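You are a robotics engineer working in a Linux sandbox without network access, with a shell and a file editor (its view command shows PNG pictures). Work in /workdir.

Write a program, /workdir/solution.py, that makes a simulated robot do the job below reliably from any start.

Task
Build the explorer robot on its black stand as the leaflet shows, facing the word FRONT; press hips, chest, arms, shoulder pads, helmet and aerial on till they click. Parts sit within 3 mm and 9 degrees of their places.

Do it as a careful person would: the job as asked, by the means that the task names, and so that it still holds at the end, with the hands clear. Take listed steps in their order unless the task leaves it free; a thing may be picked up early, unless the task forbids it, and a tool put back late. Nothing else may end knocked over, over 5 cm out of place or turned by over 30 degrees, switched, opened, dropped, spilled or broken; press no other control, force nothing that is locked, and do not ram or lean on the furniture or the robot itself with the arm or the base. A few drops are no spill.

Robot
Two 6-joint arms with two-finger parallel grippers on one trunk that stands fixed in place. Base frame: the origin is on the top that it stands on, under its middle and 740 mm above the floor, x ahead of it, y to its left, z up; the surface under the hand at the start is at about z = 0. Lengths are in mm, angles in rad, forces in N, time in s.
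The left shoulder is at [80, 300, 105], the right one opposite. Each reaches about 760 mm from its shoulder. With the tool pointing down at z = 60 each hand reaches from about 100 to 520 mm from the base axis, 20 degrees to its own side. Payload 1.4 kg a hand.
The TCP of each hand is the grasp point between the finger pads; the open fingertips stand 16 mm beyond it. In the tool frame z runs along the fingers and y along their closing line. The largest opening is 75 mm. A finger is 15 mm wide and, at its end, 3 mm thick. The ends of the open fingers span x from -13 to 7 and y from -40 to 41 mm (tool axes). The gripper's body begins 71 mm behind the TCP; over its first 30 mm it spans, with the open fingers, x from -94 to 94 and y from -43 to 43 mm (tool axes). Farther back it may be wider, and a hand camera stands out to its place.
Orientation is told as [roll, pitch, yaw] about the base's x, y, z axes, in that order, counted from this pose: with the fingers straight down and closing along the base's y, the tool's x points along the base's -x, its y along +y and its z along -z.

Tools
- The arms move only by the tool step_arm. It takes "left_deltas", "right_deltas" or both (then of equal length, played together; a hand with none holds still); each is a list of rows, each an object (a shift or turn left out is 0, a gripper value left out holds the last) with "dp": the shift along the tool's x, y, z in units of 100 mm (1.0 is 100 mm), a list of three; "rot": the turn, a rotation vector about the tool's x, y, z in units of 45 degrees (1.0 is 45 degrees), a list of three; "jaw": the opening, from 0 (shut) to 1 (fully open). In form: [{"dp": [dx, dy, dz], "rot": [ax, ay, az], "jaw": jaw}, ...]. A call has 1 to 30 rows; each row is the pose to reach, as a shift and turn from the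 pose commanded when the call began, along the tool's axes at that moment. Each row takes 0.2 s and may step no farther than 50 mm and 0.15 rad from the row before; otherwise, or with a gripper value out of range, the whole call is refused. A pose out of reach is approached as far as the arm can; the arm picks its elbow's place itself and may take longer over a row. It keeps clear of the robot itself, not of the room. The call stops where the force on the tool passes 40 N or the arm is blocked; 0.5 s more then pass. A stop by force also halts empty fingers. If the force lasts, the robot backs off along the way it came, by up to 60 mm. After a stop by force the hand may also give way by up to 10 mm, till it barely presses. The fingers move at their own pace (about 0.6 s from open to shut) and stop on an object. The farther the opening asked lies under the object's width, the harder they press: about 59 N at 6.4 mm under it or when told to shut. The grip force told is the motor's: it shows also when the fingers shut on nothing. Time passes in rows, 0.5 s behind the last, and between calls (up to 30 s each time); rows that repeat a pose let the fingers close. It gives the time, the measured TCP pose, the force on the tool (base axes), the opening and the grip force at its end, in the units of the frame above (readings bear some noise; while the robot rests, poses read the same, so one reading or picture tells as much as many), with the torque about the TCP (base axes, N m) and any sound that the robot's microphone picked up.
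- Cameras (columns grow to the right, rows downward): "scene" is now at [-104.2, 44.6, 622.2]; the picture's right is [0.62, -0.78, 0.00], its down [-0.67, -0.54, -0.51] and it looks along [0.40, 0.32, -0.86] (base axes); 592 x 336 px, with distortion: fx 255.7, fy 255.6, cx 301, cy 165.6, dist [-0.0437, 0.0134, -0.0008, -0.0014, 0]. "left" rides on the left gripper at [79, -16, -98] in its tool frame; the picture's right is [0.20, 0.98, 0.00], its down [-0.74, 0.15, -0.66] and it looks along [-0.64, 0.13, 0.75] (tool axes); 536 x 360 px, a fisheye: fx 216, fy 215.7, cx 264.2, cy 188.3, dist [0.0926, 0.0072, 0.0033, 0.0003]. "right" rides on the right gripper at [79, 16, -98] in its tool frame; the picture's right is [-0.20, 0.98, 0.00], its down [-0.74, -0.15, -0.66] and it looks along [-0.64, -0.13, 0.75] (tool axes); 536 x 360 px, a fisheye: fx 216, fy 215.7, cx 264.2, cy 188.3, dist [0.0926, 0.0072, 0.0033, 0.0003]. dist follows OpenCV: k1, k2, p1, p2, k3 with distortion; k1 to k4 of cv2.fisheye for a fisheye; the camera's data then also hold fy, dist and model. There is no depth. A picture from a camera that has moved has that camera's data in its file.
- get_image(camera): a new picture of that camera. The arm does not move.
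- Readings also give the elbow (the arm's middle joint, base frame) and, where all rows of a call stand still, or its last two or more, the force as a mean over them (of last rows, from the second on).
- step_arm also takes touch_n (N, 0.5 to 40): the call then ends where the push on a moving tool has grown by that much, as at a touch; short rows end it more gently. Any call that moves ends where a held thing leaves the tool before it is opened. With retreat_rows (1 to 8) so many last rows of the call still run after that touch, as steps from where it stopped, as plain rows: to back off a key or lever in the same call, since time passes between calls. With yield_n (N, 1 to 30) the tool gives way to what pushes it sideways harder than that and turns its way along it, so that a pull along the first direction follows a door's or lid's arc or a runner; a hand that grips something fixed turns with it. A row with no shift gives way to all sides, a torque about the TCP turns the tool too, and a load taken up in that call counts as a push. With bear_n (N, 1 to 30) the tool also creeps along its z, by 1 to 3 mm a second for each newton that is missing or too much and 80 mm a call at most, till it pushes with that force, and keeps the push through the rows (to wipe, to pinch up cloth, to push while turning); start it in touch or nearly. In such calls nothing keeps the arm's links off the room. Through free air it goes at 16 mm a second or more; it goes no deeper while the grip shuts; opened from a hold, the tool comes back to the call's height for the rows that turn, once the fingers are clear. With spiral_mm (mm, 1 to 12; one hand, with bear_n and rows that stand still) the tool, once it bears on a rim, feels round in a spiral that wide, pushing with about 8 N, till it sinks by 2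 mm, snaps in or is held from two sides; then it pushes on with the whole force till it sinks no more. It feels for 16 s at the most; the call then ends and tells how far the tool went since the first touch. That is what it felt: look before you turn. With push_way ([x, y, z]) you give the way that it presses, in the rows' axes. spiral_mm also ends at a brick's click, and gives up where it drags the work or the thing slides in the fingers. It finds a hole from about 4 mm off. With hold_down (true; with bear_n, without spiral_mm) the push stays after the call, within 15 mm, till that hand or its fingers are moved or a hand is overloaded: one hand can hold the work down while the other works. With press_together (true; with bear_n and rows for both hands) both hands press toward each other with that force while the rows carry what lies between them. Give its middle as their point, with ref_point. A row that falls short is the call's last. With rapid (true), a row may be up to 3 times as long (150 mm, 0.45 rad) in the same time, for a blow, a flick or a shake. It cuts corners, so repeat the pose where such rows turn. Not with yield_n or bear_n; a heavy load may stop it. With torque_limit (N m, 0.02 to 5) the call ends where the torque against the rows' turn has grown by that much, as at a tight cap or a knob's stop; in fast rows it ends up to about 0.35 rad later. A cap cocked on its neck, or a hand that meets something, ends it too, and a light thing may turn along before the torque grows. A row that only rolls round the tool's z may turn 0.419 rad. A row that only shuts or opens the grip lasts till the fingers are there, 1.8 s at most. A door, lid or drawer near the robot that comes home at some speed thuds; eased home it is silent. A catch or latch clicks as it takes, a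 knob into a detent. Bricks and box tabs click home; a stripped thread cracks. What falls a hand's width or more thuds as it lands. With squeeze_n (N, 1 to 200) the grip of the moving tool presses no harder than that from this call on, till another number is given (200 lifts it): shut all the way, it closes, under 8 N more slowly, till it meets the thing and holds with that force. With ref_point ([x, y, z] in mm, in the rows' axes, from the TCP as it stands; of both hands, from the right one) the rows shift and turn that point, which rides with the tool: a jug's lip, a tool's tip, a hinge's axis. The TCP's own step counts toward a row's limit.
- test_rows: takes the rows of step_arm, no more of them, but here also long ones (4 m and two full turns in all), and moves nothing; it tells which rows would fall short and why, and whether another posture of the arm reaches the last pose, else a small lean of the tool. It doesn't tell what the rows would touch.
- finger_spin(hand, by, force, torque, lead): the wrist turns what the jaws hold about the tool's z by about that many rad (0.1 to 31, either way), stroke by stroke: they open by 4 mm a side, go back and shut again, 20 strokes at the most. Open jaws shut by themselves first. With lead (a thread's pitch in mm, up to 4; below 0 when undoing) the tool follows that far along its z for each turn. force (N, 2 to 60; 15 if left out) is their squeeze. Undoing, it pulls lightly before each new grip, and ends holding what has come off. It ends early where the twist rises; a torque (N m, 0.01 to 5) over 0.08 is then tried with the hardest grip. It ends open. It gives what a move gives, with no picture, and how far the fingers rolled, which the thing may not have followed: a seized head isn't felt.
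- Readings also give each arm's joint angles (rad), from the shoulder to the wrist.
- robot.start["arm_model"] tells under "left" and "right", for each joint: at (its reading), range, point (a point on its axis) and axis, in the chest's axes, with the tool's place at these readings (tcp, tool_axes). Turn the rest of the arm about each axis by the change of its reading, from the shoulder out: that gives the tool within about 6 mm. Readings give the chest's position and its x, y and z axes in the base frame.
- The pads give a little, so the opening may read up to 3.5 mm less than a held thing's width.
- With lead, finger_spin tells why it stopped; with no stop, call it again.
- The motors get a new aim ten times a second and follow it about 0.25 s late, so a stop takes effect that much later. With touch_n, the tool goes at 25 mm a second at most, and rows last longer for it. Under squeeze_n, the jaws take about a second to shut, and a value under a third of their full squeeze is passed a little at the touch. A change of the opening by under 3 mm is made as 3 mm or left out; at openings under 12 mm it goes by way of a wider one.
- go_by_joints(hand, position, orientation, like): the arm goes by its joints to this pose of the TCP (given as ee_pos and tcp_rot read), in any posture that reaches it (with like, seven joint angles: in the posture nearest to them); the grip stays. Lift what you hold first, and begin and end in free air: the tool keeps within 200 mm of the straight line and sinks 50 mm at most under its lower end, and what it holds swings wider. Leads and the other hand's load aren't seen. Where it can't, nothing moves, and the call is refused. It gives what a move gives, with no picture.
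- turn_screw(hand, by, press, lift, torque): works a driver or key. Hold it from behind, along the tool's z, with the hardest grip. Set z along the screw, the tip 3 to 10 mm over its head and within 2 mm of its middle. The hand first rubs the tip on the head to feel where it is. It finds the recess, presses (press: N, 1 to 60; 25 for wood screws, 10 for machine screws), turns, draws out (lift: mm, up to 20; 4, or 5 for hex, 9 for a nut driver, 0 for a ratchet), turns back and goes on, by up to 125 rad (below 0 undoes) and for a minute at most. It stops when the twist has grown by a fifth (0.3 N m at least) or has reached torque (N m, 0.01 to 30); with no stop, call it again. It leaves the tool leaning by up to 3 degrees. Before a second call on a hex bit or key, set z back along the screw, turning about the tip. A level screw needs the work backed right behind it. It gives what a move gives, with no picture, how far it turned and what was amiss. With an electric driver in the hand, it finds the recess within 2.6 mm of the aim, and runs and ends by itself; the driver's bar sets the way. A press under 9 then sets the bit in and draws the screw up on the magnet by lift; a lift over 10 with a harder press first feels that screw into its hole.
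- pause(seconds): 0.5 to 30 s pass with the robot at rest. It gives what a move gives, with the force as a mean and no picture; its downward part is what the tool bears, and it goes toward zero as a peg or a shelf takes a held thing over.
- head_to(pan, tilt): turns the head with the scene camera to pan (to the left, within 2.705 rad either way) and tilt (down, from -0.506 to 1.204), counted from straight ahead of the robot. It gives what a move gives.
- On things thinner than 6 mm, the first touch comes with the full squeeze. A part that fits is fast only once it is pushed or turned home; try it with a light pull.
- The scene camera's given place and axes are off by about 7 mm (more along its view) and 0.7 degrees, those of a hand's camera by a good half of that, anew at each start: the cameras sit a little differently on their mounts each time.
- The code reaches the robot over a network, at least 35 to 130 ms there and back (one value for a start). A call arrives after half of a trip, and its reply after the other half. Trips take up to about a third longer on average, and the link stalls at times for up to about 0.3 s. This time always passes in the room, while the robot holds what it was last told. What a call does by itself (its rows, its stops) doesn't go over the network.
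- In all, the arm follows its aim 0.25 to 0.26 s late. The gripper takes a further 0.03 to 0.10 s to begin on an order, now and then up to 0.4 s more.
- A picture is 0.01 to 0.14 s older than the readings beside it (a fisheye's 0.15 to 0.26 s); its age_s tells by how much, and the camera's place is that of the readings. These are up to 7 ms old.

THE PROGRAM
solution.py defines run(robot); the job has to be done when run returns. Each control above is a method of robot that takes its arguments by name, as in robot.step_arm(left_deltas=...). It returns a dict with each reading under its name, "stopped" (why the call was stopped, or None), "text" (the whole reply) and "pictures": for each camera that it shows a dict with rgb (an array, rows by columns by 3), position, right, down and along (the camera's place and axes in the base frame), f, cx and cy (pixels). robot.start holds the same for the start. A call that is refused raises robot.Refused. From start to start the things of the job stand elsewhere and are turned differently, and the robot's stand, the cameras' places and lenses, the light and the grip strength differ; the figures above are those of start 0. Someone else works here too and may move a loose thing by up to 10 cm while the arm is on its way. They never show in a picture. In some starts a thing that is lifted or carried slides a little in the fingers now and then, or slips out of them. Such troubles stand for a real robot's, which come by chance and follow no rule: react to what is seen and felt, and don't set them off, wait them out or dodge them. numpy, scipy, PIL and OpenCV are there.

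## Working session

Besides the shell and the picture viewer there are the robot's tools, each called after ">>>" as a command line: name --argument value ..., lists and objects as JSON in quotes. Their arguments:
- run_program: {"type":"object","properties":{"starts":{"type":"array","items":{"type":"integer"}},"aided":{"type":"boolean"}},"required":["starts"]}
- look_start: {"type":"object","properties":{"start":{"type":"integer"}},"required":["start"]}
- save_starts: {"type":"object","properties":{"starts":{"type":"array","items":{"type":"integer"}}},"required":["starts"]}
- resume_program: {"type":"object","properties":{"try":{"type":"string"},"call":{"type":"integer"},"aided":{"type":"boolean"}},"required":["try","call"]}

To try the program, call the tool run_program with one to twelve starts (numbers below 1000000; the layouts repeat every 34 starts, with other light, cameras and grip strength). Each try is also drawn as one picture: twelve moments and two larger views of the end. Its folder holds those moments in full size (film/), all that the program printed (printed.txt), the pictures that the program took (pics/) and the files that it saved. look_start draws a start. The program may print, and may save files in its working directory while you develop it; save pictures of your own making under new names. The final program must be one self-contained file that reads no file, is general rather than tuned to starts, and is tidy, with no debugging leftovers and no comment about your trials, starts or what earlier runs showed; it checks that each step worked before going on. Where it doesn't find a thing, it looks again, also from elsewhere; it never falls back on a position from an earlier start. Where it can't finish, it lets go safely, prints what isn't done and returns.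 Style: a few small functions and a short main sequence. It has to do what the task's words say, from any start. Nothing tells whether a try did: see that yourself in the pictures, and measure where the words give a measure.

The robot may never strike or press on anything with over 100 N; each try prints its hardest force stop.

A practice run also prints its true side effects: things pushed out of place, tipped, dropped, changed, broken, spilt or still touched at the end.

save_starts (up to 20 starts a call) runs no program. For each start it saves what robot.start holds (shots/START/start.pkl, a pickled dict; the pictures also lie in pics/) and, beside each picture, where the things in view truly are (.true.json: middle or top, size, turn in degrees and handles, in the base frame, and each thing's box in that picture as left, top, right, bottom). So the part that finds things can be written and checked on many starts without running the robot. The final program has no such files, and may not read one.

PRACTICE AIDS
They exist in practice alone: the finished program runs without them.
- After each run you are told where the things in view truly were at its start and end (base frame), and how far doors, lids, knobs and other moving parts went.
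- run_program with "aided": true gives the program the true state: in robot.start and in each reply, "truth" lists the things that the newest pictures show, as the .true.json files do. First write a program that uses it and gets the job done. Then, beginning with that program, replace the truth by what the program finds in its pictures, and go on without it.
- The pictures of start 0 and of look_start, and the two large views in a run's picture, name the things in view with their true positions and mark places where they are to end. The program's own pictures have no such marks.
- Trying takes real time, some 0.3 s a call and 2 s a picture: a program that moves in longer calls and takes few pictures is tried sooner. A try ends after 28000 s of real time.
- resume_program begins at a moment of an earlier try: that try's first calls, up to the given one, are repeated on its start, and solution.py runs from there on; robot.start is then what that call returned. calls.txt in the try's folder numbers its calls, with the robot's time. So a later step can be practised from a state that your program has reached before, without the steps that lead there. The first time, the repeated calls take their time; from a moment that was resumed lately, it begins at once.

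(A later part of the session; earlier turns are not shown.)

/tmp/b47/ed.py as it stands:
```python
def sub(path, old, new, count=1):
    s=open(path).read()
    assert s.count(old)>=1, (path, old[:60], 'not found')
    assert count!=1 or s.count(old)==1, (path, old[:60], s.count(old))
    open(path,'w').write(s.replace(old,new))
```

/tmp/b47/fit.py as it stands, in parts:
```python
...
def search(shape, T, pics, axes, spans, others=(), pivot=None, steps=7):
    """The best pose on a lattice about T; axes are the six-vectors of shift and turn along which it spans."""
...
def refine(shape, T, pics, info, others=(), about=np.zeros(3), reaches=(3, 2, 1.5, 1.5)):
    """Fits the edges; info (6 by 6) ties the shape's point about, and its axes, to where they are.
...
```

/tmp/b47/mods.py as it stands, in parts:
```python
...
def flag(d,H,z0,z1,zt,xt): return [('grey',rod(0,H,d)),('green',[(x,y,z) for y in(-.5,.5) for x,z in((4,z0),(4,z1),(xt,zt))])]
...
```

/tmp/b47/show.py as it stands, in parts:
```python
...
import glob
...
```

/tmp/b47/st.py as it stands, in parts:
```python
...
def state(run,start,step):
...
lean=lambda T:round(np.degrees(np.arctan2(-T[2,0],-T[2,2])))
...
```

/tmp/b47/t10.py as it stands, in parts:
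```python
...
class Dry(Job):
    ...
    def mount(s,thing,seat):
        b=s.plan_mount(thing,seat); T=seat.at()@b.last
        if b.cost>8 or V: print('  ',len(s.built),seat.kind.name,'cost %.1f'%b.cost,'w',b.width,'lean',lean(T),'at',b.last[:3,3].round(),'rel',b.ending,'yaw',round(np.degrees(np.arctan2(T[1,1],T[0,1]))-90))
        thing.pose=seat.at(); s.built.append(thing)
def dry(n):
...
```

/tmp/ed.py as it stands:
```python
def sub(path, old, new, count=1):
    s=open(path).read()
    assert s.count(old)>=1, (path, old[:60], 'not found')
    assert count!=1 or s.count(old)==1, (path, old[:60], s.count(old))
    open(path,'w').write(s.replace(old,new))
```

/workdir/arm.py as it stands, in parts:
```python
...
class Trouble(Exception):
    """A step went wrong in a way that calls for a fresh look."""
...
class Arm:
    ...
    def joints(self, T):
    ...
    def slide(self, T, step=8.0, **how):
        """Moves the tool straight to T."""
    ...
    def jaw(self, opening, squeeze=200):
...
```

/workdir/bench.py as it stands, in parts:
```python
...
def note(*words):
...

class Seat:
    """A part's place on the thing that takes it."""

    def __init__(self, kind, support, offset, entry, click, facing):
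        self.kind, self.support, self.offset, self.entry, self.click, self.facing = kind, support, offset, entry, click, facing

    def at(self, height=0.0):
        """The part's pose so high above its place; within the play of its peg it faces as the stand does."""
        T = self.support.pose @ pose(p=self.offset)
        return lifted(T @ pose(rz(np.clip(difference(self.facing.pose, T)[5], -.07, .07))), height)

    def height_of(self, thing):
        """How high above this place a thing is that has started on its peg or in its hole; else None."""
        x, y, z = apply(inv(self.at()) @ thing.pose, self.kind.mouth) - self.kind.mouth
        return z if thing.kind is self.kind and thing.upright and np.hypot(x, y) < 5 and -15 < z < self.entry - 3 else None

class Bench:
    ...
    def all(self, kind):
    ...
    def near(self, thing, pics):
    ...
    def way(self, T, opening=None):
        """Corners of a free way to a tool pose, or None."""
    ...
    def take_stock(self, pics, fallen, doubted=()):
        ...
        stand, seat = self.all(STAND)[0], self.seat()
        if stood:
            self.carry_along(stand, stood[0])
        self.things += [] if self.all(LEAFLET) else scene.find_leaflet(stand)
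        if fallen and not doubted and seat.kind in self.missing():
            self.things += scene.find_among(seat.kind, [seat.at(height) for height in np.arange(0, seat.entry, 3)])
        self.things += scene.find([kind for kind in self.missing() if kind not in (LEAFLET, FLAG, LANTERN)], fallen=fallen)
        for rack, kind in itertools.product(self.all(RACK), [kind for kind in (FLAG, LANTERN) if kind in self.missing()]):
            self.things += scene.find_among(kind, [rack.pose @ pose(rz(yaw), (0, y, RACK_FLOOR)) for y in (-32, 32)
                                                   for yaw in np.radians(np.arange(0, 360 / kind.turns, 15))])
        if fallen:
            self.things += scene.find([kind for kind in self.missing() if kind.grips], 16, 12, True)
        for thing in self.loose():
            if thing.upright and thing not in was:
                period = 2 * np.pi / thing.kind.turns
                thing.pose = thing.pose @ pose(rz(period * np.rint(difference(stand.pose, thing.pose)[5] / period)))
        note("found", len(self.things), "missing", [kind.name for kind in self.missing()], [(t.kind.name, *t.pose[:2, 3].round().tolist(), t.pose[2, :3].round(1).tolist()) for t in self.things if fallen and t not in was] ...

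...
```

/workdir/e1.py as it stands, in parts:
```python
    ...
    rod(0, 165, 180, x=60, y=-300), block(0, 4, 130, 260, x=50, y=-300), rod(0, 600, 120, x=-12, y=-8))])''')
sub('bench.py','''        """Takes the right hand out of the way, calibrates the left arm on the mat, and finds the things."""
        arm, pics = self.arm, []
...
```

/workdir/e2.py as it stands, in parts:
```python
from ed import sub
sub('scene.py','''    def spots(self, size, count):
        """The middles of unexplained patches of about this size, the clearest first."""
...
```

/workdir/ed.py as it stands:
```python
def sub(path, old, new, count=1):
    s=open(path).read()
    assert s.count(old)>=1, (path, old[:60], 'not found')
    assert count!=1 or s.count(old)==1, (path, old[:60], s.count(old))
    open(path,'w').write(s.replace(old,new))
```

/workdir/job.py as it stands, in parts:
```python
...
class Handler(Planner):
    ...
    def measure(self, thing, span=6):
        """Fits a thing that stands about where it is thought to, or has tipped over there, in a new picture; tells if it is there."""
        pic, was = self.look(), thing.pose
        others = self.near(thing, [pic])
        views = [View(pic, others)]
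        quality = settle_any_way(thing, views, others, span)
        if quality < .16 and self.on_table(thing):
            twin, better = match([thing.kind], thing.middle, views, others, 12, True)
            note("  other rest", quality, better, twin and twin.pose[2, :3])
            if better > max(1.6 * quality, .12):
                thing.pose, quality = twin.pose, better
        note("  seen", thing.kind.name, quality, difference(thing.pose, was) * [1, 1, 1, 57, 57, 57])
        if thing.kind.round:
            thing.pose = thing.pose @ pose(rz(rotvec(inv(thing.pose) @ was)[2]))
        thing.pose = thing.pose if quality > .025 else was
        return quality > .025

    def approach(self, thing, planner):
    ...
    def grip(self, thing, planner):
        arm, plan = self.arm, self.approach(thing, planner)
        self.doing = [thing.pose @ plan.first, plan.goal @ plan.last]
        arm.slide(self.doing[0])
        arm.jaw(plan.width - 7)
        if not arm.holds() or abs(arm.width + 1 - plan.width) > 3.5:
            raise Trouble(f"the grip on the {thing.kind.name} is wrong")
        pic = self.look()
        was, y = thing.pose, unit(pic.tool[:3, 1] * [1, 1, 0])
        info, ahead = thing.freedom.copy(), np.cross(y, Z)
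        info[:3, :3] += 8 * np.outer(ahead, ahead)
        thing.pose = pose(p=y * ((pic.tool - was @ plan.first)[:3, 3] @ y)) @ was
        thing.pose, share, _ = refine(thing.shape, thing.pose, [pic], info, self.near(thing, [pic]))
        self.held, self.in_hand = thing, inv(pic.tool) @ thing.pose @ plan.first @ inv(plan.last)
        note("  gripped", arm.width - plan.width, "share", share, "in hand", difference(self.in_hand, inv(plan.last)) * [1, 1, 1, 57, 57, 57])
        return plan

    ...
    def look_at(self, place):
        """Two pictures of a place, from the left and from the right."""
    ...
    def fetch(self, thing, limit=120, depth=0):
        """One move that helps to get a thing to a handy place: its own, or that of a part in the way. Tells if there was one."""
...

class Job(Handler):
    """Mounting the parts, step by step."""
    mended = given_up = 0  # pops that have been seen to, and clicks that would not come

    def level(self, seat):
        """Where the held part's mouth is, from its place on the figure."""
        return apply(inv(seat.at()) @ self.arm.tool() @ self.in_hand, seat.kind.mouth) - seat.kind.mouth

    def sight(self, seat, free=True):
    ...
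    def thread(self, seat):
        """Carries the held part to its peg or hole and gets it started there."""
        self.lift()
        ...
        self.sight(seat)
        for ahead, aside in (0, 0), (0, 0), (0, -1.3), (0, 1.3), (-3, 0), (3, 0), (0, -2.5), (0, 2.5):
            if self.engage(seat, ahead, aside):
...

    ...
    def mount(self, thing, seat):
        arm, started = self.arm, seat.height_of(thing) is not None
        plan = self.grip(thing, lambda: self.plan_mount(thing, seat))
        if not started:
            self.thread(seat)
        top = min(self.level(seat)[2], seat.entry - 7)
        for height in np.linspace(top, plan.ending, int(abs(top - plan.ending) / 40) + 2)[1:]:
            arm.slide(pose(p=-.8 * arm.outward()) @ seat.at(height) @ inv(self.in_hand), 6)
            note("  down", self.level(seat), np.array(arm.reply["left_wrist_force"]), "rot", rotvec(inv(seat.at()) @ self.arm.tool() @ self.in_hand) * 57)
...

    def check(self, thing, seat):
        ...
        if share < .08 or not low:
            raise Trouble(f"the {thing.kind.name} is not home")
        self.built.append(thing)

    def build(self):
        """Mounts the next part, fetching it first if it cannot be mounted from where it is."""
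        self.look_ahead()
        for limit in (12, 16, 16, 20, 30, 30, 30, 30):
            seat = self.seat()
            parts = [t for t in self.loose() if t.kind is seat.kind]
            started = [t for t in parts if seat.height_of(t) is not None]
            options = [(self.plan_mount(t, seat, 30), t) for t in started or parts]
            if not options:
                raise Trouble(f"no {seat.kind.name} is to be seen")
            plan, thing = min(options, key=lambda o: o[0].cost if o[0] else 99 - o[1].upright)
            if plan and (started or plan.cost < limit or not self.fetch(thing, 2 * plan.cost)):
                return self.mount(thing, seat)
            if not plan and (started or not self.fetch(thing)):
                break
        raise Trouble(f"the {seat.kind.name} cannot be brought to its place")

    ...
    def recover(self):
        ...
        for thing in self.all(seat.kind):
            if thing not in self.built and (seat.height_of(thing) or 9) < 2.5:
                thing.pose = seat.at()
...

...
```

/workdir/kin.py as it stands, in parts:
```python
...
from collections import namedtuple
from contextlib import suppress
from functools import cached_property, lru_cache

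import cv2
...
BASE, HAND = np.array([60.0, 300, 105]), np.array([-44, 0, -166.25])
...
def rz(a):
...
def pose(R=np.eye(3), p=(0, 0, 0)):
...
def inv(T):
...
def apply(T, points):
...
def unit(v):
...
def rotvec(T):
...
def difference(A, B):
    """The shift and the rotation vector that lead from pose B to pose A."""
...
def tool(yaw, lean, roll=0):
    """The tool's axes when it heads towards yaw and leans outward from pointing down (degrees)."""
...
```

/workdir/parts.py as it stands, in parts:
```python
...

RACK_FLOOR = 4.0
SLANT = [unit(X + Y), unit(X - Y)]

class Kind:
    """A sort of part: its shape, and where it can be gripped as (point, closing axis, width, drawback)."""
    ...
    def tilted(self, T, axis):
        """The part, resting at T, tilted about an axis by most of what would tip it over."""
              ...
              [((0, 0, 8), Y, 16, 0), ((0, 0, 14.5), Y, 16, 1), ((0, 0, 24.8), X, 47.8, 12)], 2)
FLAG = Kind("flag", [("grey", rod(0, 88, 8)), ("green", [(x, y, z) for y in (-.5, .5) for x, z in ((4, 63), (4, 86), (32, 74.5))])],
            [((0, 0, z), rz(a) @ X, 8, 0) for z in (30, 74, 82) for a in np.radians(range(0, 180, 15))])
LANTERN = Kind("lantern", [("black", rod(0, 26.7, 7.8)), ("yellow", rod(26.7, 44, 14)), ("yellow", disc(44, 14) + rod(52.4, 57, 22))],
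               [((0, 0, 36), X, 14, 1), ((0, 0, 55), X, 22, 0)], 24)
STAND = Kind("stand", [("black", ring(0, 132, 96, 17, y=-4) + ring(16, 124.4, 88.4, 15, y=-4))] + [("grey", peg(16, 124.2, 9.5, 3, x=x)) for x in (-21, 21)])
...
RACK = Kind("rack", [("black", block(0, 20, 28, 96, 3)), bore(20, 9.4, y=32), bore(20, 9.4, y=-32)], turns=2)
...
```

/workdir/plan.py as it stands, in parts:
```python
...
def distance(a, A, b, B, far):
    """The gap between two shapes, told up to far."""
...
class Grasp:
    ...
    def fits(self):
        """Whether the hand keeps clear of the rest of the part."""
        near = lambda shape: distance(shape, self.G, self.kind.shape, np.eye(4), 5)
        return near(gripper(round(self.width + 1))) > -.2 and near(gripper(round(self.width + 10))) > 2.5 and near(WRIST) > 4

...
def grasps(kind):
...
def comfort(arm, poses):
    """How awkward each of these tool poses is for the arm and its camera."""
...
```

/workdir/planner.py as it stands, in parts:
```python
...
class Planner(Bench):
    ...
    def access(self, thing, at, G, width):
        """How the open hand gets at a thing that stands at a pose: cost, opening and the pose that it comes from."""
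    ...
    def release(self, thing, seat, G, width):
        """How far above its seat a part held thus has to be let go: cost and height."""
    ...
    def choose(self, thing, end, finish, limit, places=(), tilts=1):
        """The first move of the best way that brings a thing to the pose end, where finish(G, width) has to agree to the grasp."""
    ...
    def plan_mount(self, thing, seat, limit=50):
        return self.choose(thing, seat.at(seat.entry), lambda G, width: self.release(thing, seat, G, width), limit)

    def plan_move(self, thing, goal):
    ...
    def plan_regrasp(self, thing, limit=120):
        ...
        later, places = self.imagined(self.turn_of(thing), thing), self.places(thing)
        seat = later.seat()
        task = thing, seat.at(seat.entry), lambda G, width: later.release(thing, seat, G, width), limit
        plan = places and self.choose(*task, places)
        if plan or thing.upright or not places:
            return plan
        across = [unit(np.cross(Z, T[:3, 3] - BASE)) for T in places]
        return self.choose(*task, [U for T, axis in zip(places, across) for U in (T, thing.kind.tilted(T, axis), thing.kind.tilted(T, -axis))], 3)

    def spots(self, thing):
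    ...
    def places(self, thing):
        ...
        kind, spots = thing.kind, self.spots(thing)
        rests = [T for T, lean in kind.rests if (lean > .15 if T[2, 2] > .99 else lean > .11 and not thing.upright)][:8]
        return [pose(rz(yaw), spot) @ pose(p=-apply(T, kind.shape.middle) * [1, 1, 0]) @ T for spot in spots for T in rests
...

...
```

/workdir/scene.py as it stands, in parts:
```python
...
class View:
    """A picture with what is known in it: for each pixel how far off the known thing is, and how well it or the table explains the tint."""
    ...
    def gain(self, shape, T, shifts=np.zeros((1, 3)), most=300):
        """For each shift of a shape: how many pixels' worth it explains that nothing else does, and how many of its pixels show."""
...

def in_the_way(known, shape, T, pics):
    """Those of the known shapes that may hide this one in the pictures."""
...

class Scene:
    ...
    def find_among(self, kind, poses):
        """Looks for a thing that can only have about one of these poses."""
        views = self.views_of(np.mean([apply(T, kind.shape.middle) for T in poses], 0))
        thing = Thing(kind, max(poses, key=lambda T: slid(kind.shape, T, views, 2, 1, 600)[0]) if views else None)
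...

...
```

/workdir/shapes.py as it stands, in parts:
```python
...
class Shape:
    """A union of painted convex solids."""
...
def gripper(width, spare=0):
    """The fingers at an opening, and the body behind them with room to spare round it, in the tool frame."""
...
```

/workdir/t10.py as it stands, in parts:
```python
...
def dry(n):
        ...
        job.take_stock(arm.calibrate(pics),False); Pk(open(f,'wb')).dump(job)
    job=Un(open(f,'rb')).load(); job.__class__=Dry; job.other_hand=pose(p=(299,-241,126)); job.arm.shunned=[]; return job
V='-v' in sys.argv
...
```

View /workdir/v/a.png

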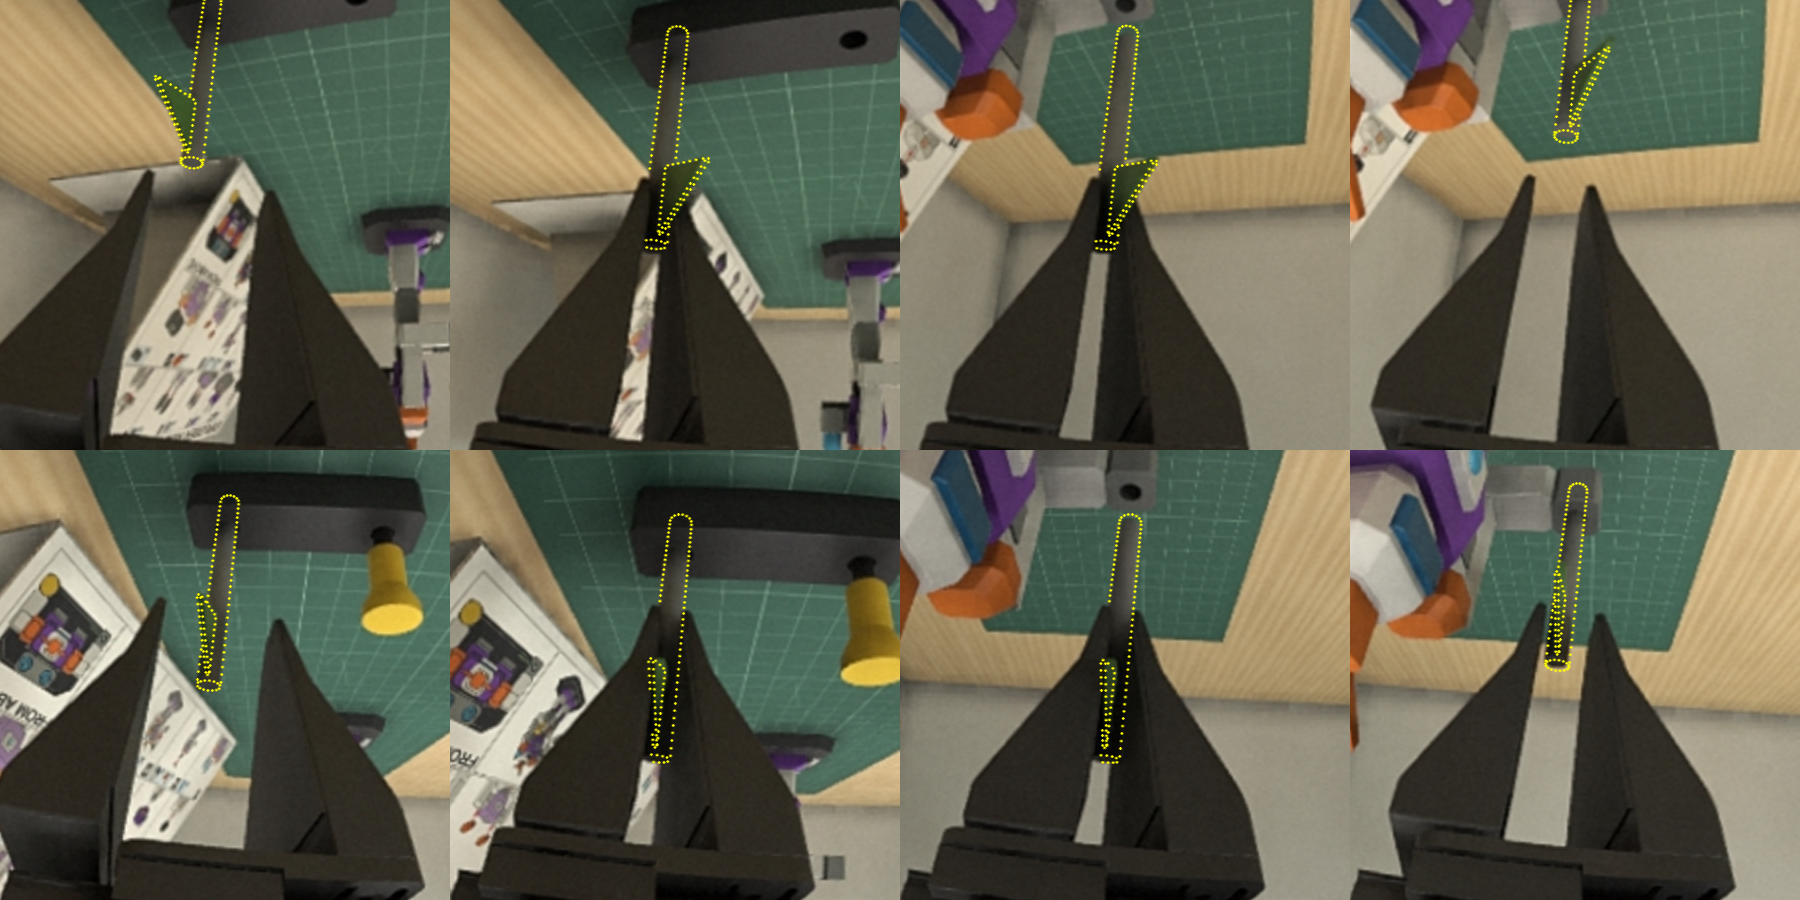

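```bash
cd /workdir; cat > e3.py <<'E'
from ed import sub
sub('kin.py','''from contextlib import suppress
''','''from contextlib import suppress
from dataclasses import dataclass, replace
''')
sub('parts.py','RACK_FLOOR = 4.0\n','RACK_HOLES = np.array([(0, -32, 4), (0, 32, 4)])\n')
sub('parts.py','''FLAG = Kind("flag", [("grey", rod(0, 88, 8)), ("green", [(x, y, z) for y in (-.5, .5) for x, z in ((4, 63), (4, 86), (32, 74.5))])],
            [((0, 0, z), rz(a) @ X, 8, 0) for z in (30, 74, 82) for a in np.radians(range(0, 180, 15))])''',
'''CLOTH = Shape(("green", [(x, y, z) for y in (-.5, .5) for x, z in ((4, 63), (4, 86), (32, 74.5))]))
FLAG = Kind("flag", [("grey", rod(0, 88, 8)), *CLOTH.solids],
            [((0, 0, z), rz(a) @ Y, 8, 10 * abs(a)) for z in (74, 82) for a in np.radians(range(-30, 31, 15))]
            + [((0, 0, z), rz(a) @ Y, 8, 2) for z in (30, 42) for a in np.radians(range(0, 180, 15))])''')
sub('scene.py','''def in_the_way(known''','''def face(flag, views, span):
    """Turns a flag about its rod, by up to span degrees, to where the views show its cloth."""
    turned = lambda angle: flag.pose @ pose(rz(np.radians(angle)))
    flag.pose = turned(max(range(-span, span + 1, 4), key=lambda a: sum(view.gain(CLOTH, turned(a))[0, 0] for view in views) - abs(a) / 6))

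def in_the_way(known''')
sub('scene.py','''        """Looks for a thing that can only have about one of these poses."""
''','''        """Looks for a thing that can only have about one of these poses; a flag may face any way."""
        poses = [T @ pose(rz(yaw)) for T in poses for yaw in np.radians(range(0, 360, 15) if kind is FLAG else [0])]
''')
sub('bench.py','''scene.find_among(kind, [rack.pose @ pose(rz(yaw), (0, y, RACK_FLOOR)) for y in (-32, 32)
                                                   for yaw in np.radians(np.arange(0, 360 / kind.turns, 15))])''','''scene.find_among(kind, [rack.pose @ pose(p=hole) for hole in RACK_HOLES])''')
sub('bench.py','''class Seat:
    """A part's place on the thing that takes it."""

    def __init__(self, kind, support, offset, entry, click, facing):
        self.kind, self.support, self.offset, self.entry, self.click, self.facing = kind, support, offset, entry, click, facing
''','''@dataclass
class Seat:
    """A part's place on the thing that takes it."""
    kind: Kind
    support: Thing
    offset: tuple
    entry: float
    click: bool
    facing: Thing
    yaw: float = 0.0

    def turned(self, step):
        """This seat; for the flag, whose rod fits any way round, then also turned more and more, by so many degrees."""
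        return [replace(self, yaw=np.radians(a)) for a in (sorted(range(-180, 180, step), key=abs) if self.kind is FLAG else [0])]
''')
sub('bench.py','''-.07, .07))), height)''','''-.07, .07) + self.yaw)), height)''')
sub('planner.py','''        return self.choose(thing, seat.at(seat.entry), lambda G, width: self.release(thing, seat, G, width), limit)
''','''        """A flag that cannot well be mounted the right way round is mounted as nearly so as can be."""
        plans = (self.choose(thing, way.at(way.entry), partial(self.release, thing, way), bound)
                 for bound in ((14, limit) if seat.kind is FLAG else (limit,)) for way in seat.turned(15) if self.nears(thing, way))
        return next(filter(None, plans), None)

    def nears(self, thing, seat):
        """Whether a flag that is in its fist would face better in this seat than it does now."""
        return not seat.yaw or seat.height_of(thing) is None or abs(seat.yaw) + .1 < abs(difference(thing.pose, self.seat().at())[5])
''')
sub('kin.py','cached_property, lru_cache','cached_property, lru_cache, partial')
sub('planner.py','''        seat = later.seat()
        task = thing, seat.at(seat.entry), lambda G, width: later.release(thing, seat, G, width), limit
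        plan = places and self.choose(*task, places)
        if plan or thing.upright or not places:
            return plan
        across = [unit(np.cross(Z, T[:3, 3] - BASE)) for T in places]
        return self.choose(*task, [U for T, axis in zip(places, across) for U in (T, thing.kind.tilted(T, axis), thing.kind.tilted(T, -axis))], 3)
''','''        tasks = [(thing, seat.at(seat.entry), partial(later.release, thing, seat), limit) for seat in later.seat().turned(45) if places]
        plan = next(filter(None, (self.choose(*task, places) for task in tasks)), None)
        if plan or thing.upright or not places:
            return plan
        across = [unit(np.cross(Z, T[:3, 3] - BASE)) for T in places]
        return self.choose(*tasks[0], [U for T, axis in zip(places, across) for U in (T, thing.kind.tilted(T, axis), thing.kind.tilted(T, -axis))], 3)
''')
sub('job.py','''        if thing.kind.round:
            thing.pose = thing.pose @ pose(rz(rotvec(inv(thing.pose) @ was)[2]))
        thing.pose = thing.pose if quality > .025 else was
        return quality > .025
''','''        if thing.kind in (FLAG, LANTERN) and thing.upright:
            self.fit_rod(thing, pic, others)
        if thing.kind.round:
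            thing.pose = thing.pose @ pose(rz(rotvec(inv(thing.pose) @ was)[2]))
        thing.pose = thing.pose if quality > .025 else was
        return quality > .025

    def fit_rod(self, thing, pic, others):
        """A rod that stands has its foot in a hole of the rack or in a fist; the picture then tells how it leans."""
        holes = [self.seat().at()[:3, 3]]
        for rack in self.all(RACK):
            holes += list(apply(refine(rack.shape, rack.pose, [pic], np.diag([.3, .3, 1e4, 1e7, 1e7, 1e3]))[0], RACK_HOLES))
        for hole in holes:
            if np.linalg.norm(hole - thing.pose[:3, 3]) < 9:
                T = search(thing.shape, pose(thing.pose[:3, :3], hole), [pic], np.eye(6)[3:5], (.08, .08), others, hole)
                T, share, _ = refine(thing.shape, T, [pic], np.diag([5, 5, 20, 300, 300, 3]), others)
                note("  rod", share, difference(T, thing.pose) * [1, 1, 1, 57, 57, 57], T[:3, 3] - hole, T[:3, 2])
                thing.pose = T
''')
sub('job.py','''        thing.pose, share, _ = refine(thing.shape, thing.pose, [pic], info, self.near(thing, [pic]))
''','''        others = self.near(thing, [pic])
        if thing.kind is FLAG:
            face(thing, [View(pic, others)], 48)
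        thing.pose, share, _ = refine(thing.shape, thing.pose, [pic], info, others)
''')
sub('job.py','''        plan = self.grip(thing, lambda: self.plan_mount(thing, seat))
        if not started:
''','''        plan = self.grip(thing, lambda: self.plan_mount(thing, seat))
        if thing.kind is FLAG:
            seat = min(seat.turned(6), key=lambda way: (self.release(thing, way, inv(self.in_hand), plan.width) or [99])[0] / 20 + abs(way.yaw))
            note("  turn", np.degrees(seat.yaw))
        if not started:
''')
sub('job.py','''            raise Trouble(f"the {thing.kind.name} is not home")
        self.built.append(thing)
''','''            raise Trouble(f"the {thing.kind.name} is not home")
        if thing.kind is not FLAG or self.faces_right(thing, pic):
            self.built.append(thing)

    def faces_right(self, flag, pic):
        """Measures from three sides which way the flag's cloth points."""
        pics = [pic] + self.look_at(apply(flag.pose, CLOTH.middle * Z))
        others = self.near(flag, pics)
        face(flag, [View(pic, others) for pic in pics], 180)
        flag.pose = refine(flag.shape, flag.pose, pics, np.diag([3, 3, 3, 1e4, 1e4, 30]), others)[0]
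        note("  faces", len(pics), np.degrees(difference(flag.pose, self.all(STAND)[0].pose)[5]))
        return abs(difference(flag.pose, self.all(STAND)[0].pose)[5]) < np.radians(5.5)
''')
sub('job.py','''                return self.mount(thing, seat)
            if not plan and (started or not self.fetch(thing)):''','''                self.mount(thing, seat)
            if thing in self.built:
                return
            if not plan and (started or not self.fetch(thing)):''')
sub('job.py','''            if thing not in self.built and (seat.height_of(thing) or 9) < 2.5:''','''            if thing not in self.built and thing.kind is not FLAG and (seat.height_of(thing) or 9) < 2.5:''')
sub('job.py','''(0, 0), (0, 0), (0, -1.3), (0, 1.3), (-3, 0), (3, 0), (0, -2.5), (0, 2.5):''','''LANDINGS:''')
sub('job.py','''class Job(Handler):''','''# Where a part is set down to find its peg or hole, try by try: ahead of and beside the measured place.
LANDINGS = [(0, 0), (0, 0), (2.5, 0), (0, -1.3), (0, 1.3), (-3, 0), (5, 0), (3, -1.4), (3, 1.4), (0, -2.7), (0, 2.7), (-3, -1.4), (-3, 1.4), (-6, 0)]

class Job(Handler):''')
E
python3 e3.py; python3 - <<'E'
from st import *
for k in ALL.values():
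    if k.grips: print(k.name,len(grasps(k)),[(T[2,:3].round(1).tolist(),round(l,2)) for T,l in k.rests])
E
(python3 t10.py 0 1 2 3 -v > /tmp/a.txt & python3 t10.py 4 5 6 7 -v > /tmp/b.txt; wait); cat /tmp/a.txt /tmp/b.txt | grep -E "flag|FAIL|^  t|start|Error"
```

```text
boot 1080 [([0.0, 0.0, 1.0], np.float64(1.98)), ([-0.0, -0.0, -1.0], np.float64(0.78)), ([1.0, 0.0, -0.3], np.float64(0.14)), ([-1.0, 0.0, -0.3], np.float64(0.14)), ([-1.0, 0.0, 0.0], np.float64(0.13)), ([1.0, 0.0, 0.0], np.float64(0.13)), ([-0.0, -1.0, 0.0], np.float64(0.08))]
shin 1080 [([0.0, 0.0, 1.0], np.float64(0.67)), ([-0.0, -1.0, -0.2], np.float64(0.52)), ([0.0, 1.0, 0.2], np.float64(0.51)), ([-1.0, 0.0, -0.1], np.float64(0.5)), ([1.0, 0.0, -0.1], np.float64(0.49)), ([0.0, 0.0, -1.0], np.float64(0.48)), ([0.7, -0.7, -0.2], np.float64(0.07)), ([-0.7, -0.7, -0.2], np.float64(0.07))]
thigh 1080 [([0.0, 0.0, 1.0], np.float64(0.61)), ([-0.0, 0.0, -1.0], np.float64(0.6)), ([-0.7, -0.7, 0.2], np.float64(0.17)), ([0.7, 0.7, -0.2], np.float64(0.15)), ([-0.0, -1.0, 0.1], np.float64(0.12))]
hips 1620 [([0.0, 0.0, 1.0], np.float64(1.14)), ([-0.8, 0.0, -0.6], np.float64(0.27)), ([0.8, 0.0, -0.6], np.float64(0.27)), ([0.0, 1.0, 0.0], np.float64(0.25)), ([0.0, 0.9, -0.4], np.float64(0.12)), ([-0.0, -1.0, -0.1], np.float64(0.11)), ([-0.0, 0.0, -1.0], np.float64(0.11))]
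waist 1080 [([0.0, 0.0, 1.0], np.float64(1.37)), ([-0.0, 0.0, -1.0], np.float64(1.35)), ([-0.0, -1.0, 0.2], np.float64(0.25)), ([-1.0, 0.0, 0.2], np.float64(0.25)), ([1.0, 0.0, -0.2], np.float64(0.25)), ([0.0, 1.0, -0.2], np.float64(0.25))]
chest 3780 [([0.0, 0.0, 1.0], np.float64(0.6)), ([-0.0, -0.7, -0.7], np.float64(0.27)), ([0.0, 1.0, 0.0], np.float64(0.17)), ([-1.0, 0.0, 0.0], np.float64(0.14)), ([1.0, 0.0, 0.0], np.float64(0.14)), ([0.0, 1.0, 0.3], np.float64(0.13)), ([-0.0, 0.0, -1.0], np.float64(0.08)), ([0.0, 0.9, -0.5], np.float64(0.03))]
right arm 2160 [([1.0, -0.0, -0.0], np.float64(1.75)), ([-1.0, 0.0, 0.2], np.float64(1.23)), ([0.0, 0.0, 1.0], np.float64(0.31)), ([-0.0, -1.0, -0.0], np.float64(0.25)), ([0.0, 0.8, -0.6], np.float64(0.22))]
left arm 2160 [([-1.0, -0.0, -0.0], np.float64(1.81)), ([1.0, 0.0, 0.2], np.float64(1.22)), ([0.0, 0.0, 1.0], np.float64(0.31)), ([-0.0, -1.0, -0.0], np.float64(0.25)), ([0.0, 0.8, -0.6], np.float64(0.22))]
shoulder pad 1080 [([0.0, 0.0, 1.0], np.float64(1.37)), ([-0.0, 0.0, -1.0], np.float64(0.81)), ([-1.0, 0.0, 0.0], np.float64(0.28)), ([-0.0, -1.0, 0.0], np.float64(0.2)), ([0.9, 0.0, -0.4], np.float64(0.18)), ([-0.0, -0.8, -0.6], np.float64(0.09)), ([-0.5, -0.5, -0.7], np.float64(0.02))]
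backpack 2160 [([0.0, 0.0, 1.0], np.float64(1.09)), ([-0.0, 0.0, -1.0], np.float64(1.07)), ([-0.0, -1.0, 0.0], np.float64(0.92)), ([-1.0, 0.0, 0.0], np.float64(0.27))]
tank 540 [([0.0, 0.0, 1.0], np.float64(0.32)), ([-0.8, 0.6, 0.0], np.float64(0.2)), ([-0.0, 0.0, -1.0], np.float64(0.1))]
helmet 2160 [([0.0, 0.0, 1.0], np.float64(0.79)), ([-0.0, -1.0, 0.0], np.float64(0.47)), ([-1.0, 0.0, 0.0], np.float64(0.45)), ([1.0, 0.0, 0.0], np.float64(0.45)), ([0.0, 0.9, -0.5], np.float64(0.26)), ([0.0, 1.0, 0.0], np.float64(0.24)), ([0.0, 0.9, 0.4], np.float64(0.19)), ([-0.5, -0.5, -0.6], np.float64(0.16)), ([-0.7, -0.7, 0.0], np.float64(0.15)), ([-0.5, 0.5, -0.6], np.float64(0.15)), ([0.8, 0.0, -0.6], np.float64(0.15)), ([0.5, -0.5, -0.6], np.float64(0.15)), ([-0.8, 0.0, -0.6], np.float64(0.14)), ([0.5, 0.5, -0.6], np.float64(0.14)), ([-0.6, -0.6, 0.5], np.float64(0.14)), ([0.7, -0.7, 0.0], np.float64(0.14)), ([0.6, -0.6, 0.5], np.float64(0.14)), ([-0.6, 0.6, 0.5], np.float64(0.14)), ([0.6, 0.6, 0.5], np.float64(0.13)), ([0.8, 0.6, 0.0], np.float64(0.07)), ([-0.0, 0.0, -1.0], np.float64(0.07)), ([-0.8, 0.6, 0.0], np.float64(0.07)), ([0.9, 0.0, 0.4], np.float64(0.03)), ([-0.0, -0.9, -0.5], np.float64(0.02)), ([-0.9, 0.0, 0.4], np.float64(0.02))]
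aerial 1620 [([0.0, 0.0, 1.0], np.float64(0.91)), ([0.0, 1.0, 0.0], np.float64(0.62)), ([0.8, 0.0, 0.5], np.float64(0.27)), ([-0.0, 0.0, -1.0], np.float64(0.11))]
flag 18360 [([-0.1, -1.0, 0.0], np.float64(0.35)), ([-0.1, 1.0, 0.0], np.float64(0.35)), ([1.0, 0.2, -0.0], np.float64(0.13)), ([1.0, -0.2, -0.0], np.float64(0.11)), ([-0.0, 0.0, -1.0], np.float64(0.07)), ([0.0, 0.0, 1.0], np.float64(0.07)), ([0.8, 0.6, 0.0], np.float64(0.06)), ([-0.9, 0.0, 0.4], np.float64(0.05)), ([0.8, -0.6, 0.0], np.float64(0.05)), ([-0.4, 0.0, -0.9], np.float64(0.02))]
lantern 540 [([-0.0, 0.0, -1.0], np.float64(0.61)), ([-0.8, 0.6, 0.1], np.float64(0.2)), ([0.0, 0.0, 1.0], np.float64(0.1))]
start 0
start 4Traceback (most recent call last):
  File "/workdir/t10.py", line 25, in <module>
    try: job.build()
         ~~~~~~~~~^^
  File "/workdir/job.py", line 405, in build
    options = [(self.plan_mount(t, seat, 30), t) for t in started or parts]
                ~~~~~~~~~~~~~~~^^^^^^^^^^^^^
  File "/workdir/planner.py", line 118, in plan_mount
    return next(filter(None, plans), None)
  File "/workdir/planner.py", line 116, in <genexpr>
    plans = (self.choose(thing, way.at(way.entry), partial(self.release, thing, way), bound)
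             ~~~~~~~~~~~^^^^^^^^^^^^^^^^^^^^^^^^^^^^^^^^^^^^^^^^^^^^^^^^^^^^^^^^^^^^^^^^^^^^
  File "/workdir/planner.py", line 110, in choose
    found[link] = holds[k].fits and (finish(G, width) if n == 1 else self.access(thing, poses[n], G, width))
                                     ~~~~~~^^^^^^^^^^
  File "/workdir/planner.py", line 80, in release
    others = self.obstacles(thing)
  File "/workdir/bench.py", line 64, in obstacles
    return things + [(OTHER_HAND, trunk @ read_pose(self.arm.reply, "right")), (BODY, trunk)]
                                                    ^^^^^^^^^^^^^^
AttributeError: 'Arm' object has no attribute 'reply'
Traceback (most recent call last):
  File "/workdir/t10.py", line 25, in <module>
    try: job.build()
         ~~~~~~~~~^^
  File "/workdir/job.py", line 405, in build
    options = [(self.plan_mount(t, seat, 30), t) for t in started or parts]
                ~~~~~~~~~~~~~~~^^^^^^^^^^^^^
  File "/workdir/planner.py", line 118, in plan_mount
    return next(filter(None, plans), None)
  File "/workdir/planner.py", line 116, in <genexpr>
    plans = (self.choose(thing, way.at(way.entry), partial(self.release, thing, way), bound)
             ~~~~~~~~~~~^^^^^^^^^^^^^^^^^^^^^^^^^^^^^^^^^^^^^^^^^^^^^^^^^^^^^^^^^^^^^^^^^^^^
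  File "/workdir/planner.py", line 110, in choose
    found[link] = holds[k].fits and (finish(G, width) if n == 1 else self.access(thing, poses[n], G, width))
                                     ~~~~~~^^^^^^^^^^
  File "/workdir/planner.py", line 80, in release
    others = self.obstacles(thing)
  File "/workdir/bench.py", line 64, in obstacles
    return things + [(OTHER_HAND, trunk @ read_pose(self.arm.reply, "right")), (BODY, trunk)]
                                                    ^^^^^^^^^^^^^^
AttributeError: 'Arm' object has no attribute 'reply'
```

```bash
cd /workdir; python3 - <<'E'
from ed import sub
sub('t10.py',"job.other_hand=pose(p=(299,-241,126));","job.arm.reply={'right_tcp_rot':[0,0,0],'right_ee_pos':[299,-241,126]};")
sub('t10.py',"""        thing.pose=seat.at(); s.built.append(thing)""","""        if thing.kind is FLAG:
            seat=min(seat.turned(6), key=lambda way: (s.release(thing, way, b.last, b.width) or [99])[0] / 20 + abs(way.yaw)); thing.pose=seat.at()
            print('     flag turn %.0f'%np.degrees(seat.yaw),'rel %.0f'%np.degrees(np.arctan2(b.last[0,1],b.last[1,1])),'cost %.1f'%b.cost,b.last[:3,3].round())
            if abs(seat.yaw)>.09: return
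        thing.pose=seat.at(); s.built.append(thing)""")
E
(python3 t10.py 0 1 2 3 -v > /tmp/a.txt 2>&1 & python3 t10.py 4 5 6 7 -v > /tmp/b.txt 2>&1; wait); cat /tmp/a.txt /tmp/b.txt | grep -E "flag|FAIL|^  t|start|Error"
```

```text
start 0
   19 flag cost 5.9 w 8 lean 28 at [ 1. -1. 85.] rel 0 yaw 12
     flag turn 0 rel -150 cost 5.9 [ 1. -1. 85.]
  t 42
start 1
   19 flag cost 5.9 w 8 lean 32 at [ 1. -1. 85.] rel 0 yaw 16
     flag turn 0 rel -150 cost 5.9 [ 1. -1. 85.]
  t 45
start 2
   19 flag cost 6.2 w 8 lean 28 at [ 1. -1. 85.] rel 0 yaw 13
     flag turn 0 rel -150 cost 6.2 [ 1. -1. 85.]
  t 37
start 3
   19 flag cost 5.8 w 8 lean 28 at [ 1. -1. 85.] rel 0 yaw 17
     flag turn 0 rel -150 cost 5.8 [ 1. -1. 85.]
  t 32
start 4
   19 flag cost 6.0 w 8 lean 28 at [ 1. -1. 85.] rel 0 yaw 17
     flag turn 0 rel -150 cost 6.0 [ 1. -1. 85.]
  t 53
start 5
   19 flag cost 6.5 w 8 lean 32 at [ 1. -1. 85.] rel 0 yaw 13
     flag turn 0 rel -150 cost 6.5 [ 1. -1. 85.]
  t 35
start 6
   19 flag cost 6.1 w 8 lean 28 at [ 1. -1. 85.] rel 0 yaw 14
     flag turn 0 rel -150 cost 6.1 [ 1. -1. 85.]
  t 37
start 7
   19 flag cost 6.1 w 8 lean 32 at [ 1. -1. 85.] rel 0 yaw 14
     flag turn 0 rel -150 cost 6.1 [ 1. -1. 85.]
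  t 36
```

```bash
cd /workdir; cat > t96.py <<'E'
from st import *
job=state(53,18,19); flag=job.all(FLAG)[0]; seat=job.seat(); arm=job.arm
H=grasps(FLAG); G=np.array([g.G for g in H]); a=comfort(arm,flag.pose@G); b=comfort(arm,seat.at(seat.entry)@G)
rel=np.degrees(np.arctan2(G[:,0,1],G[:,1,1])).round(); 
for r in (-150,-165,180,-180,165):
    ks=[k for k in np.argsort(a+b) if rel[k]==r and G[k,2,3]>60 and a[k]+b[k]<50][:9]
    for k in ks:
        g=H[k]; acc=job.access(flag,flag.pose,g.G,8); rl=job.release(flag,seat,g.G,8)
        print(r,g.G[:3,3].round(),'lean',lean(flag.pose@g.G),'a %.1f b %.1f dr %.1f'%(a[k],b[k],g.drawback),g.fits,acc and acc[:2],rl,arm.joints(flag.pose@g.G).round(1))
E
python3 t96.py
```

```text
-150 [ 1. -1. 77.] lean 31 a 1.3 b 0.0 dr 5.2 False (0, 34) (np.float64(1.1821086326635708), 0) [1.2 0.5 1.3 1.3 2.1 1.5]
-150 [ 1. -1. 77.] lean 35 a 1.4 b 0.0 dr 5.2 False (0, 34) (0.0, 0) [1.2 0.5 1.3 1.3 2.1 1.6]
-150 [ 3. -2. 81.] lean 31 a 1.5 b 0.0 dr 6.2 False (0, 34) (0.0, 0) [1.2 0.5 1.3 1.3 2.1 1.6]
-150 [ 4. -2. 81.] lean 35 a 1.6 b 0.0 dr 6.2 False (0, 34) (0.0, 0) [1.3 0.5 1.3 1.3 2.1 1.6]
-150 [ 2. -1. 76.] lean 39 a 1.5 b 0.1 dr 5.2 False (0, 34) (0.0, 0) [1.3 0.5 1.4 1.3 2.2 1.6]
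-150 [ 1. -1. 85.] lean 31 a 1.6 b 0.0 dr 5.2 True (0, 34) (0.0, 0) [1.2 0.5 1.3 1.3 2.1 1.5]
-150 [ 5. -3. 84.] lean 31 a 1.7 b 0.0 dr 10.2 False (0, 34) (0.0, 0) [1.2 0.5 1.3 1.3 2.1 1.6]
-150 [ 1. -1. 85.] lean 35 a 1.7 b 0.0 dr 5.2 True (0, 34) (0.0, 0) [1.2 0.5 1.3 1.3 2.1 1.6]
-150 [ 5. -3. 84.] lean 35 a 1.7 b 0.0 dr 10.2 False (0, 34) (0.0, 0) [1.3 0.5 1.3 1.3 2.1 1.6]
-165 [ 1. -0. 77.] lean 31 a 3.5 b 0.2 dr 2.6 True None (np.float64(4.239869263123759), 4) [1.2 0.6 1.2 1.4 2.1 1.8]
-165 [ 2. -0. 77.] lean 35 a 4.0 b 0.1 dr 2.6 True None (np.float64(4.49446912656846), 4) [1.2 0.6 1.2 1.5 2.1 1.9]
-165 [ 4. -1. 81.] lean 31 a 3.8 b 0.4 dr 3.6 True None (np.float64(2.505048819157409), 0) [1.2 0.6 1.2 1.5 2.1 1.9]
-165 [ 1. -0. 77.] lean 27 a 3.2 b 1.3 dr 2.6 True None (np.float64(4.423283083004763), 4) [1.2 0.6 1.2 1.4 2.  1.8]
-165 [ 3. -1. 81.] lean 27 a 3.4 b 1.5 dr 3.6 True None None [1.2 0.6 1.2 1.4 2.  1.8]
-165 [ 1. -0. 85.] lean 27 a 3.5 b 1.7 dr 2.6 True None None [1.2 0.6 1.2 1.5 2.  1.8]
-165 [ 5. -1. 85.] lean 27 a 3.6 b 1.7 dr 7.6 True None None [1.2 0.6 1.2 1.5 2.  1.8]
-165 [ 1. -0. 77.] lean 23 a 3.0 b 2.5 dr 2.6 True None None [1.2 0.6 1.2 1.4 1.9 1.8]
-165 [ 3. -1. 89.] lean 27 a 3.8 b 1.9 dr 3.6 True None None [1.2 0.6 1.1 1.5 2.  1.8]
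```

```bash
cd /workdir; cat > e4.py <<'E'
from ed import sub
sub('parts.py','''[((0, 0, z), rz(a) @ Y, 8, 10 * abs(a)) for z in (74, 82) for a in np.radians(range(-30, 31, 15))]
            + [((0, 0, z), rz(a) @ Y, 8, 2) for z in (30, 42) for a in np.radians(range(0, 180, 15))])''','''[((0, 0, 76), rz(a) @ Y, 8, 6 * abs(a)) for a in np.radians(range(-30, 31, 10))]
            + [((0, 0, 30), rz(a) @ Y, 8, 2) for a in np.radians(range(0, 180, 15))])''')
sub('plan.py','''        """Whether the hand keeps clear of the rest of the part."""
        near = lambda shape: distance(shape, self.G, self.kind.shape, np.eye(4), 5)
        return near(gripper(round(self.width + 1))) > -.2 and near(gripper(round(self.width + 10))) > 2.5 and near(WRIST) > 4''',
'''        """Whether the hand keeps clear of the rest of the part; a flag's cloth may be turned aside a little."""
        near = lambda shape: distance(shape, self.G, self.kind.shape, np.eye(4), 5)
        shut, ajar = (self.width + extra for extra in ((6, 16) if self.kind is FLAG else (1, 10)))
        return near(gripper(round(shut))) > -.2 and near(gripper(round(ajar))) > 2.5 and near(WRIST) > 4''')
sub('job.py','''        arm.slide(self.doing[0])
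        arm.jaw(plan.width - 7)
''','''        arm.slide(self.doing[0])
        note("  at grip", apply(inv(self.doing[0]) @ arm.tool(), 0 * Z))
        if thing.kind is FLAG:
            arm.jaw(plan.width - 7, 5)
        arm.jaw(plan.width - 7)
''')
sub('planner.py','''(lean > .15 if T[2, 2] > .99 else lean > .11 and not thing.upright)][:8]''','''(lean > .15 if T[2, 2] > .99 else lean > .11 and not thing.upright)][:2 if kind is FLAG else 8]''')
E
python3 e4.py; sed -i 's/(-150,-165,180,-180,165)/(-150,-160,-170)/; s/\[:9\]/[:6]/' t96.py; python3 t96.py; python3 - <<'E'
from st import *
for r,s in (53,18),(53,16),(52,13),(52,14):
    job=state(r,s,19 if r==53 else 18)
    if r==52: job.built.append(job.all(LANTERN)[0]); job.built[-1].pose=Seat(LANTERN,job.built[10],(18.2,-44,4),18,False,job.all(STAND)[0]).at()
    flag=job.all(FLAG)[0]; seat=job.seat(); b=job.plan_mount(flag,seat,30)
    print('rel %.0f'%np.degrees(np.arctan2(b.last[0,1],b.last[1,1])),'cost %.1f'%b.cost,b.last[:3,3].round(),lean(flag.pose@b.first),b.ending)
    print([ (a,(lambda r:r and (round(r[0],1),r[1]))(job.release(flag,seat,pose(rz(np.radians(a)))@b.last,8))) for a in range(-10,50,6)])
E
```

```text
-150 [ 1. -1. 79.] lean 31 a 1.4 b 0.0 dr 3.1 True (0, 34) (np.float64(0.43574212153759184), 0) [1.2 0.5 1.3 1.3 2.1 1.5]
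-150 [ 1. -1. 79.] lean 35 a 1.4 b 0.0 dr 3.1 True (0, 34) (0.0, 0) [1.2 0.5 1.3 1.3 2.1 1.6]
-150 [ 3. -2. 83.] lean 31 a 1.6 b 0.0 dr 4.1 True (0, 34) (0.0, 0) [1.2 0.5 1.3 1.3 2.1 1.6]
-150 [ 4. -2. 83.] lean 35 a 1.7 b 0.0 dr 4.1 True (0, 34) (0.0, 0) [1.3 0.5 1.3 1.3 2.1 1.6]
-150 [ 2. -1. 78.] lean 39 a 1.6 b 0.1 dr 3.1 True (0, 34) (0.0, 0) [1.3 0.5 1.3 1.3 2.2 1.6]
-150 [ 5. -3. 86.] lean 31 a 1.8 b 0.0 dr 8.1 True (0, 34) (0.0, 0) [1.2 0.5 1.3 1.3 2.1 1.6]
-160 [ 1. -0. 79.] lean 31 a 2.9 b 0.1 dr 2.1 True None (np.float64(4.0261884316038685), 0) [1.2 0.6 1.2 1.4 2.1 1.7]
-160 [ 1. -1. 79.] lean 35 a 3.2 b 0.1 dr 2.1 True None (np.float64(2.8947899992843276), 0) [1.2 0.6 1.2 1.4 2.1 1.8]
-160 [ 4. -1. 83.] lean 31 a 3.1 b 0.2 dr 3.1 True None (0.0, 0) [1.2 0.6 1.2 1.4 2.1 1.8]
-160 [ 4. -1. 83.] lean 35 a 3.4 b 0.1 dr 3.1 True None (np.float64(0.9240206300075613), 0) [1.3 0.6 1.2 1.4 2.1 1.8]
-160 [ 5. -2. 86.] lean 31 a 3.3 b 0.4 dr 7.1 True None (0.0, 0) [1.2 0.6 1.2 1.4 2.1 1.8]
-160 [ 6. -2. 86.] lean 35 a 3.6 b 0.1 dr 7.1 True None (0.0, 0) [1.3 0.6 1.2 1.5 2.1 1.8]
rel -150 cost 4.2 [ 1. -1. 79.] 35 0
[(-10, (0.0, 0)), (-4, (0.0, 0)), (2, (0.0, 0)), (8, (np.float64(2.8), 0)), (14, (np.float64(2.5), 4)), (20, (np.float64(4.3), 4)), (26, (np.float64(3.7), 8)), (32, None), (38, None), (44, None)]
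rel -150 cost 4.8 [ 2. -1. 78.] 39 0
[(-10, (0.0, 0)), (-4, (0.0, 0)), (2, (0.0, 0)), (8, (np.float64(1.8), 0)), (14, (np.float64(4.3), 4)), (20, (np.float64(2.5), 8)), (26, None), (32, None), (38, None), (44, None)]
rel -150 cost 4.0 [ 1. -1. 79.] 35 0
[(-10, (0.0, 0)), (-4, (0.0, 0)), (2, (np.float64(0.8), 0)), (8, (np.float64(3.4), 0)), (14, (np.float64(3.0), 4)), (20, (np.float64(3.0), 8)), (26, (np.float64(5.0), 8)), (32, None), (38, None), (44, None)]
rel -150 cost 3.9 [ 1. -1. 79.] 35 0
[(-10, (0.0, 0)), (-4, (0.0, 0)), (2, (0.0, 0)), (8, (np.float64(2.8), 0)), (14, (np.float64(2.5), 4)), (20, (np.float64(2.7), 8)), (26, (np.float64(4.6), 8)), (32, None), (38, None), (44, None)]
```

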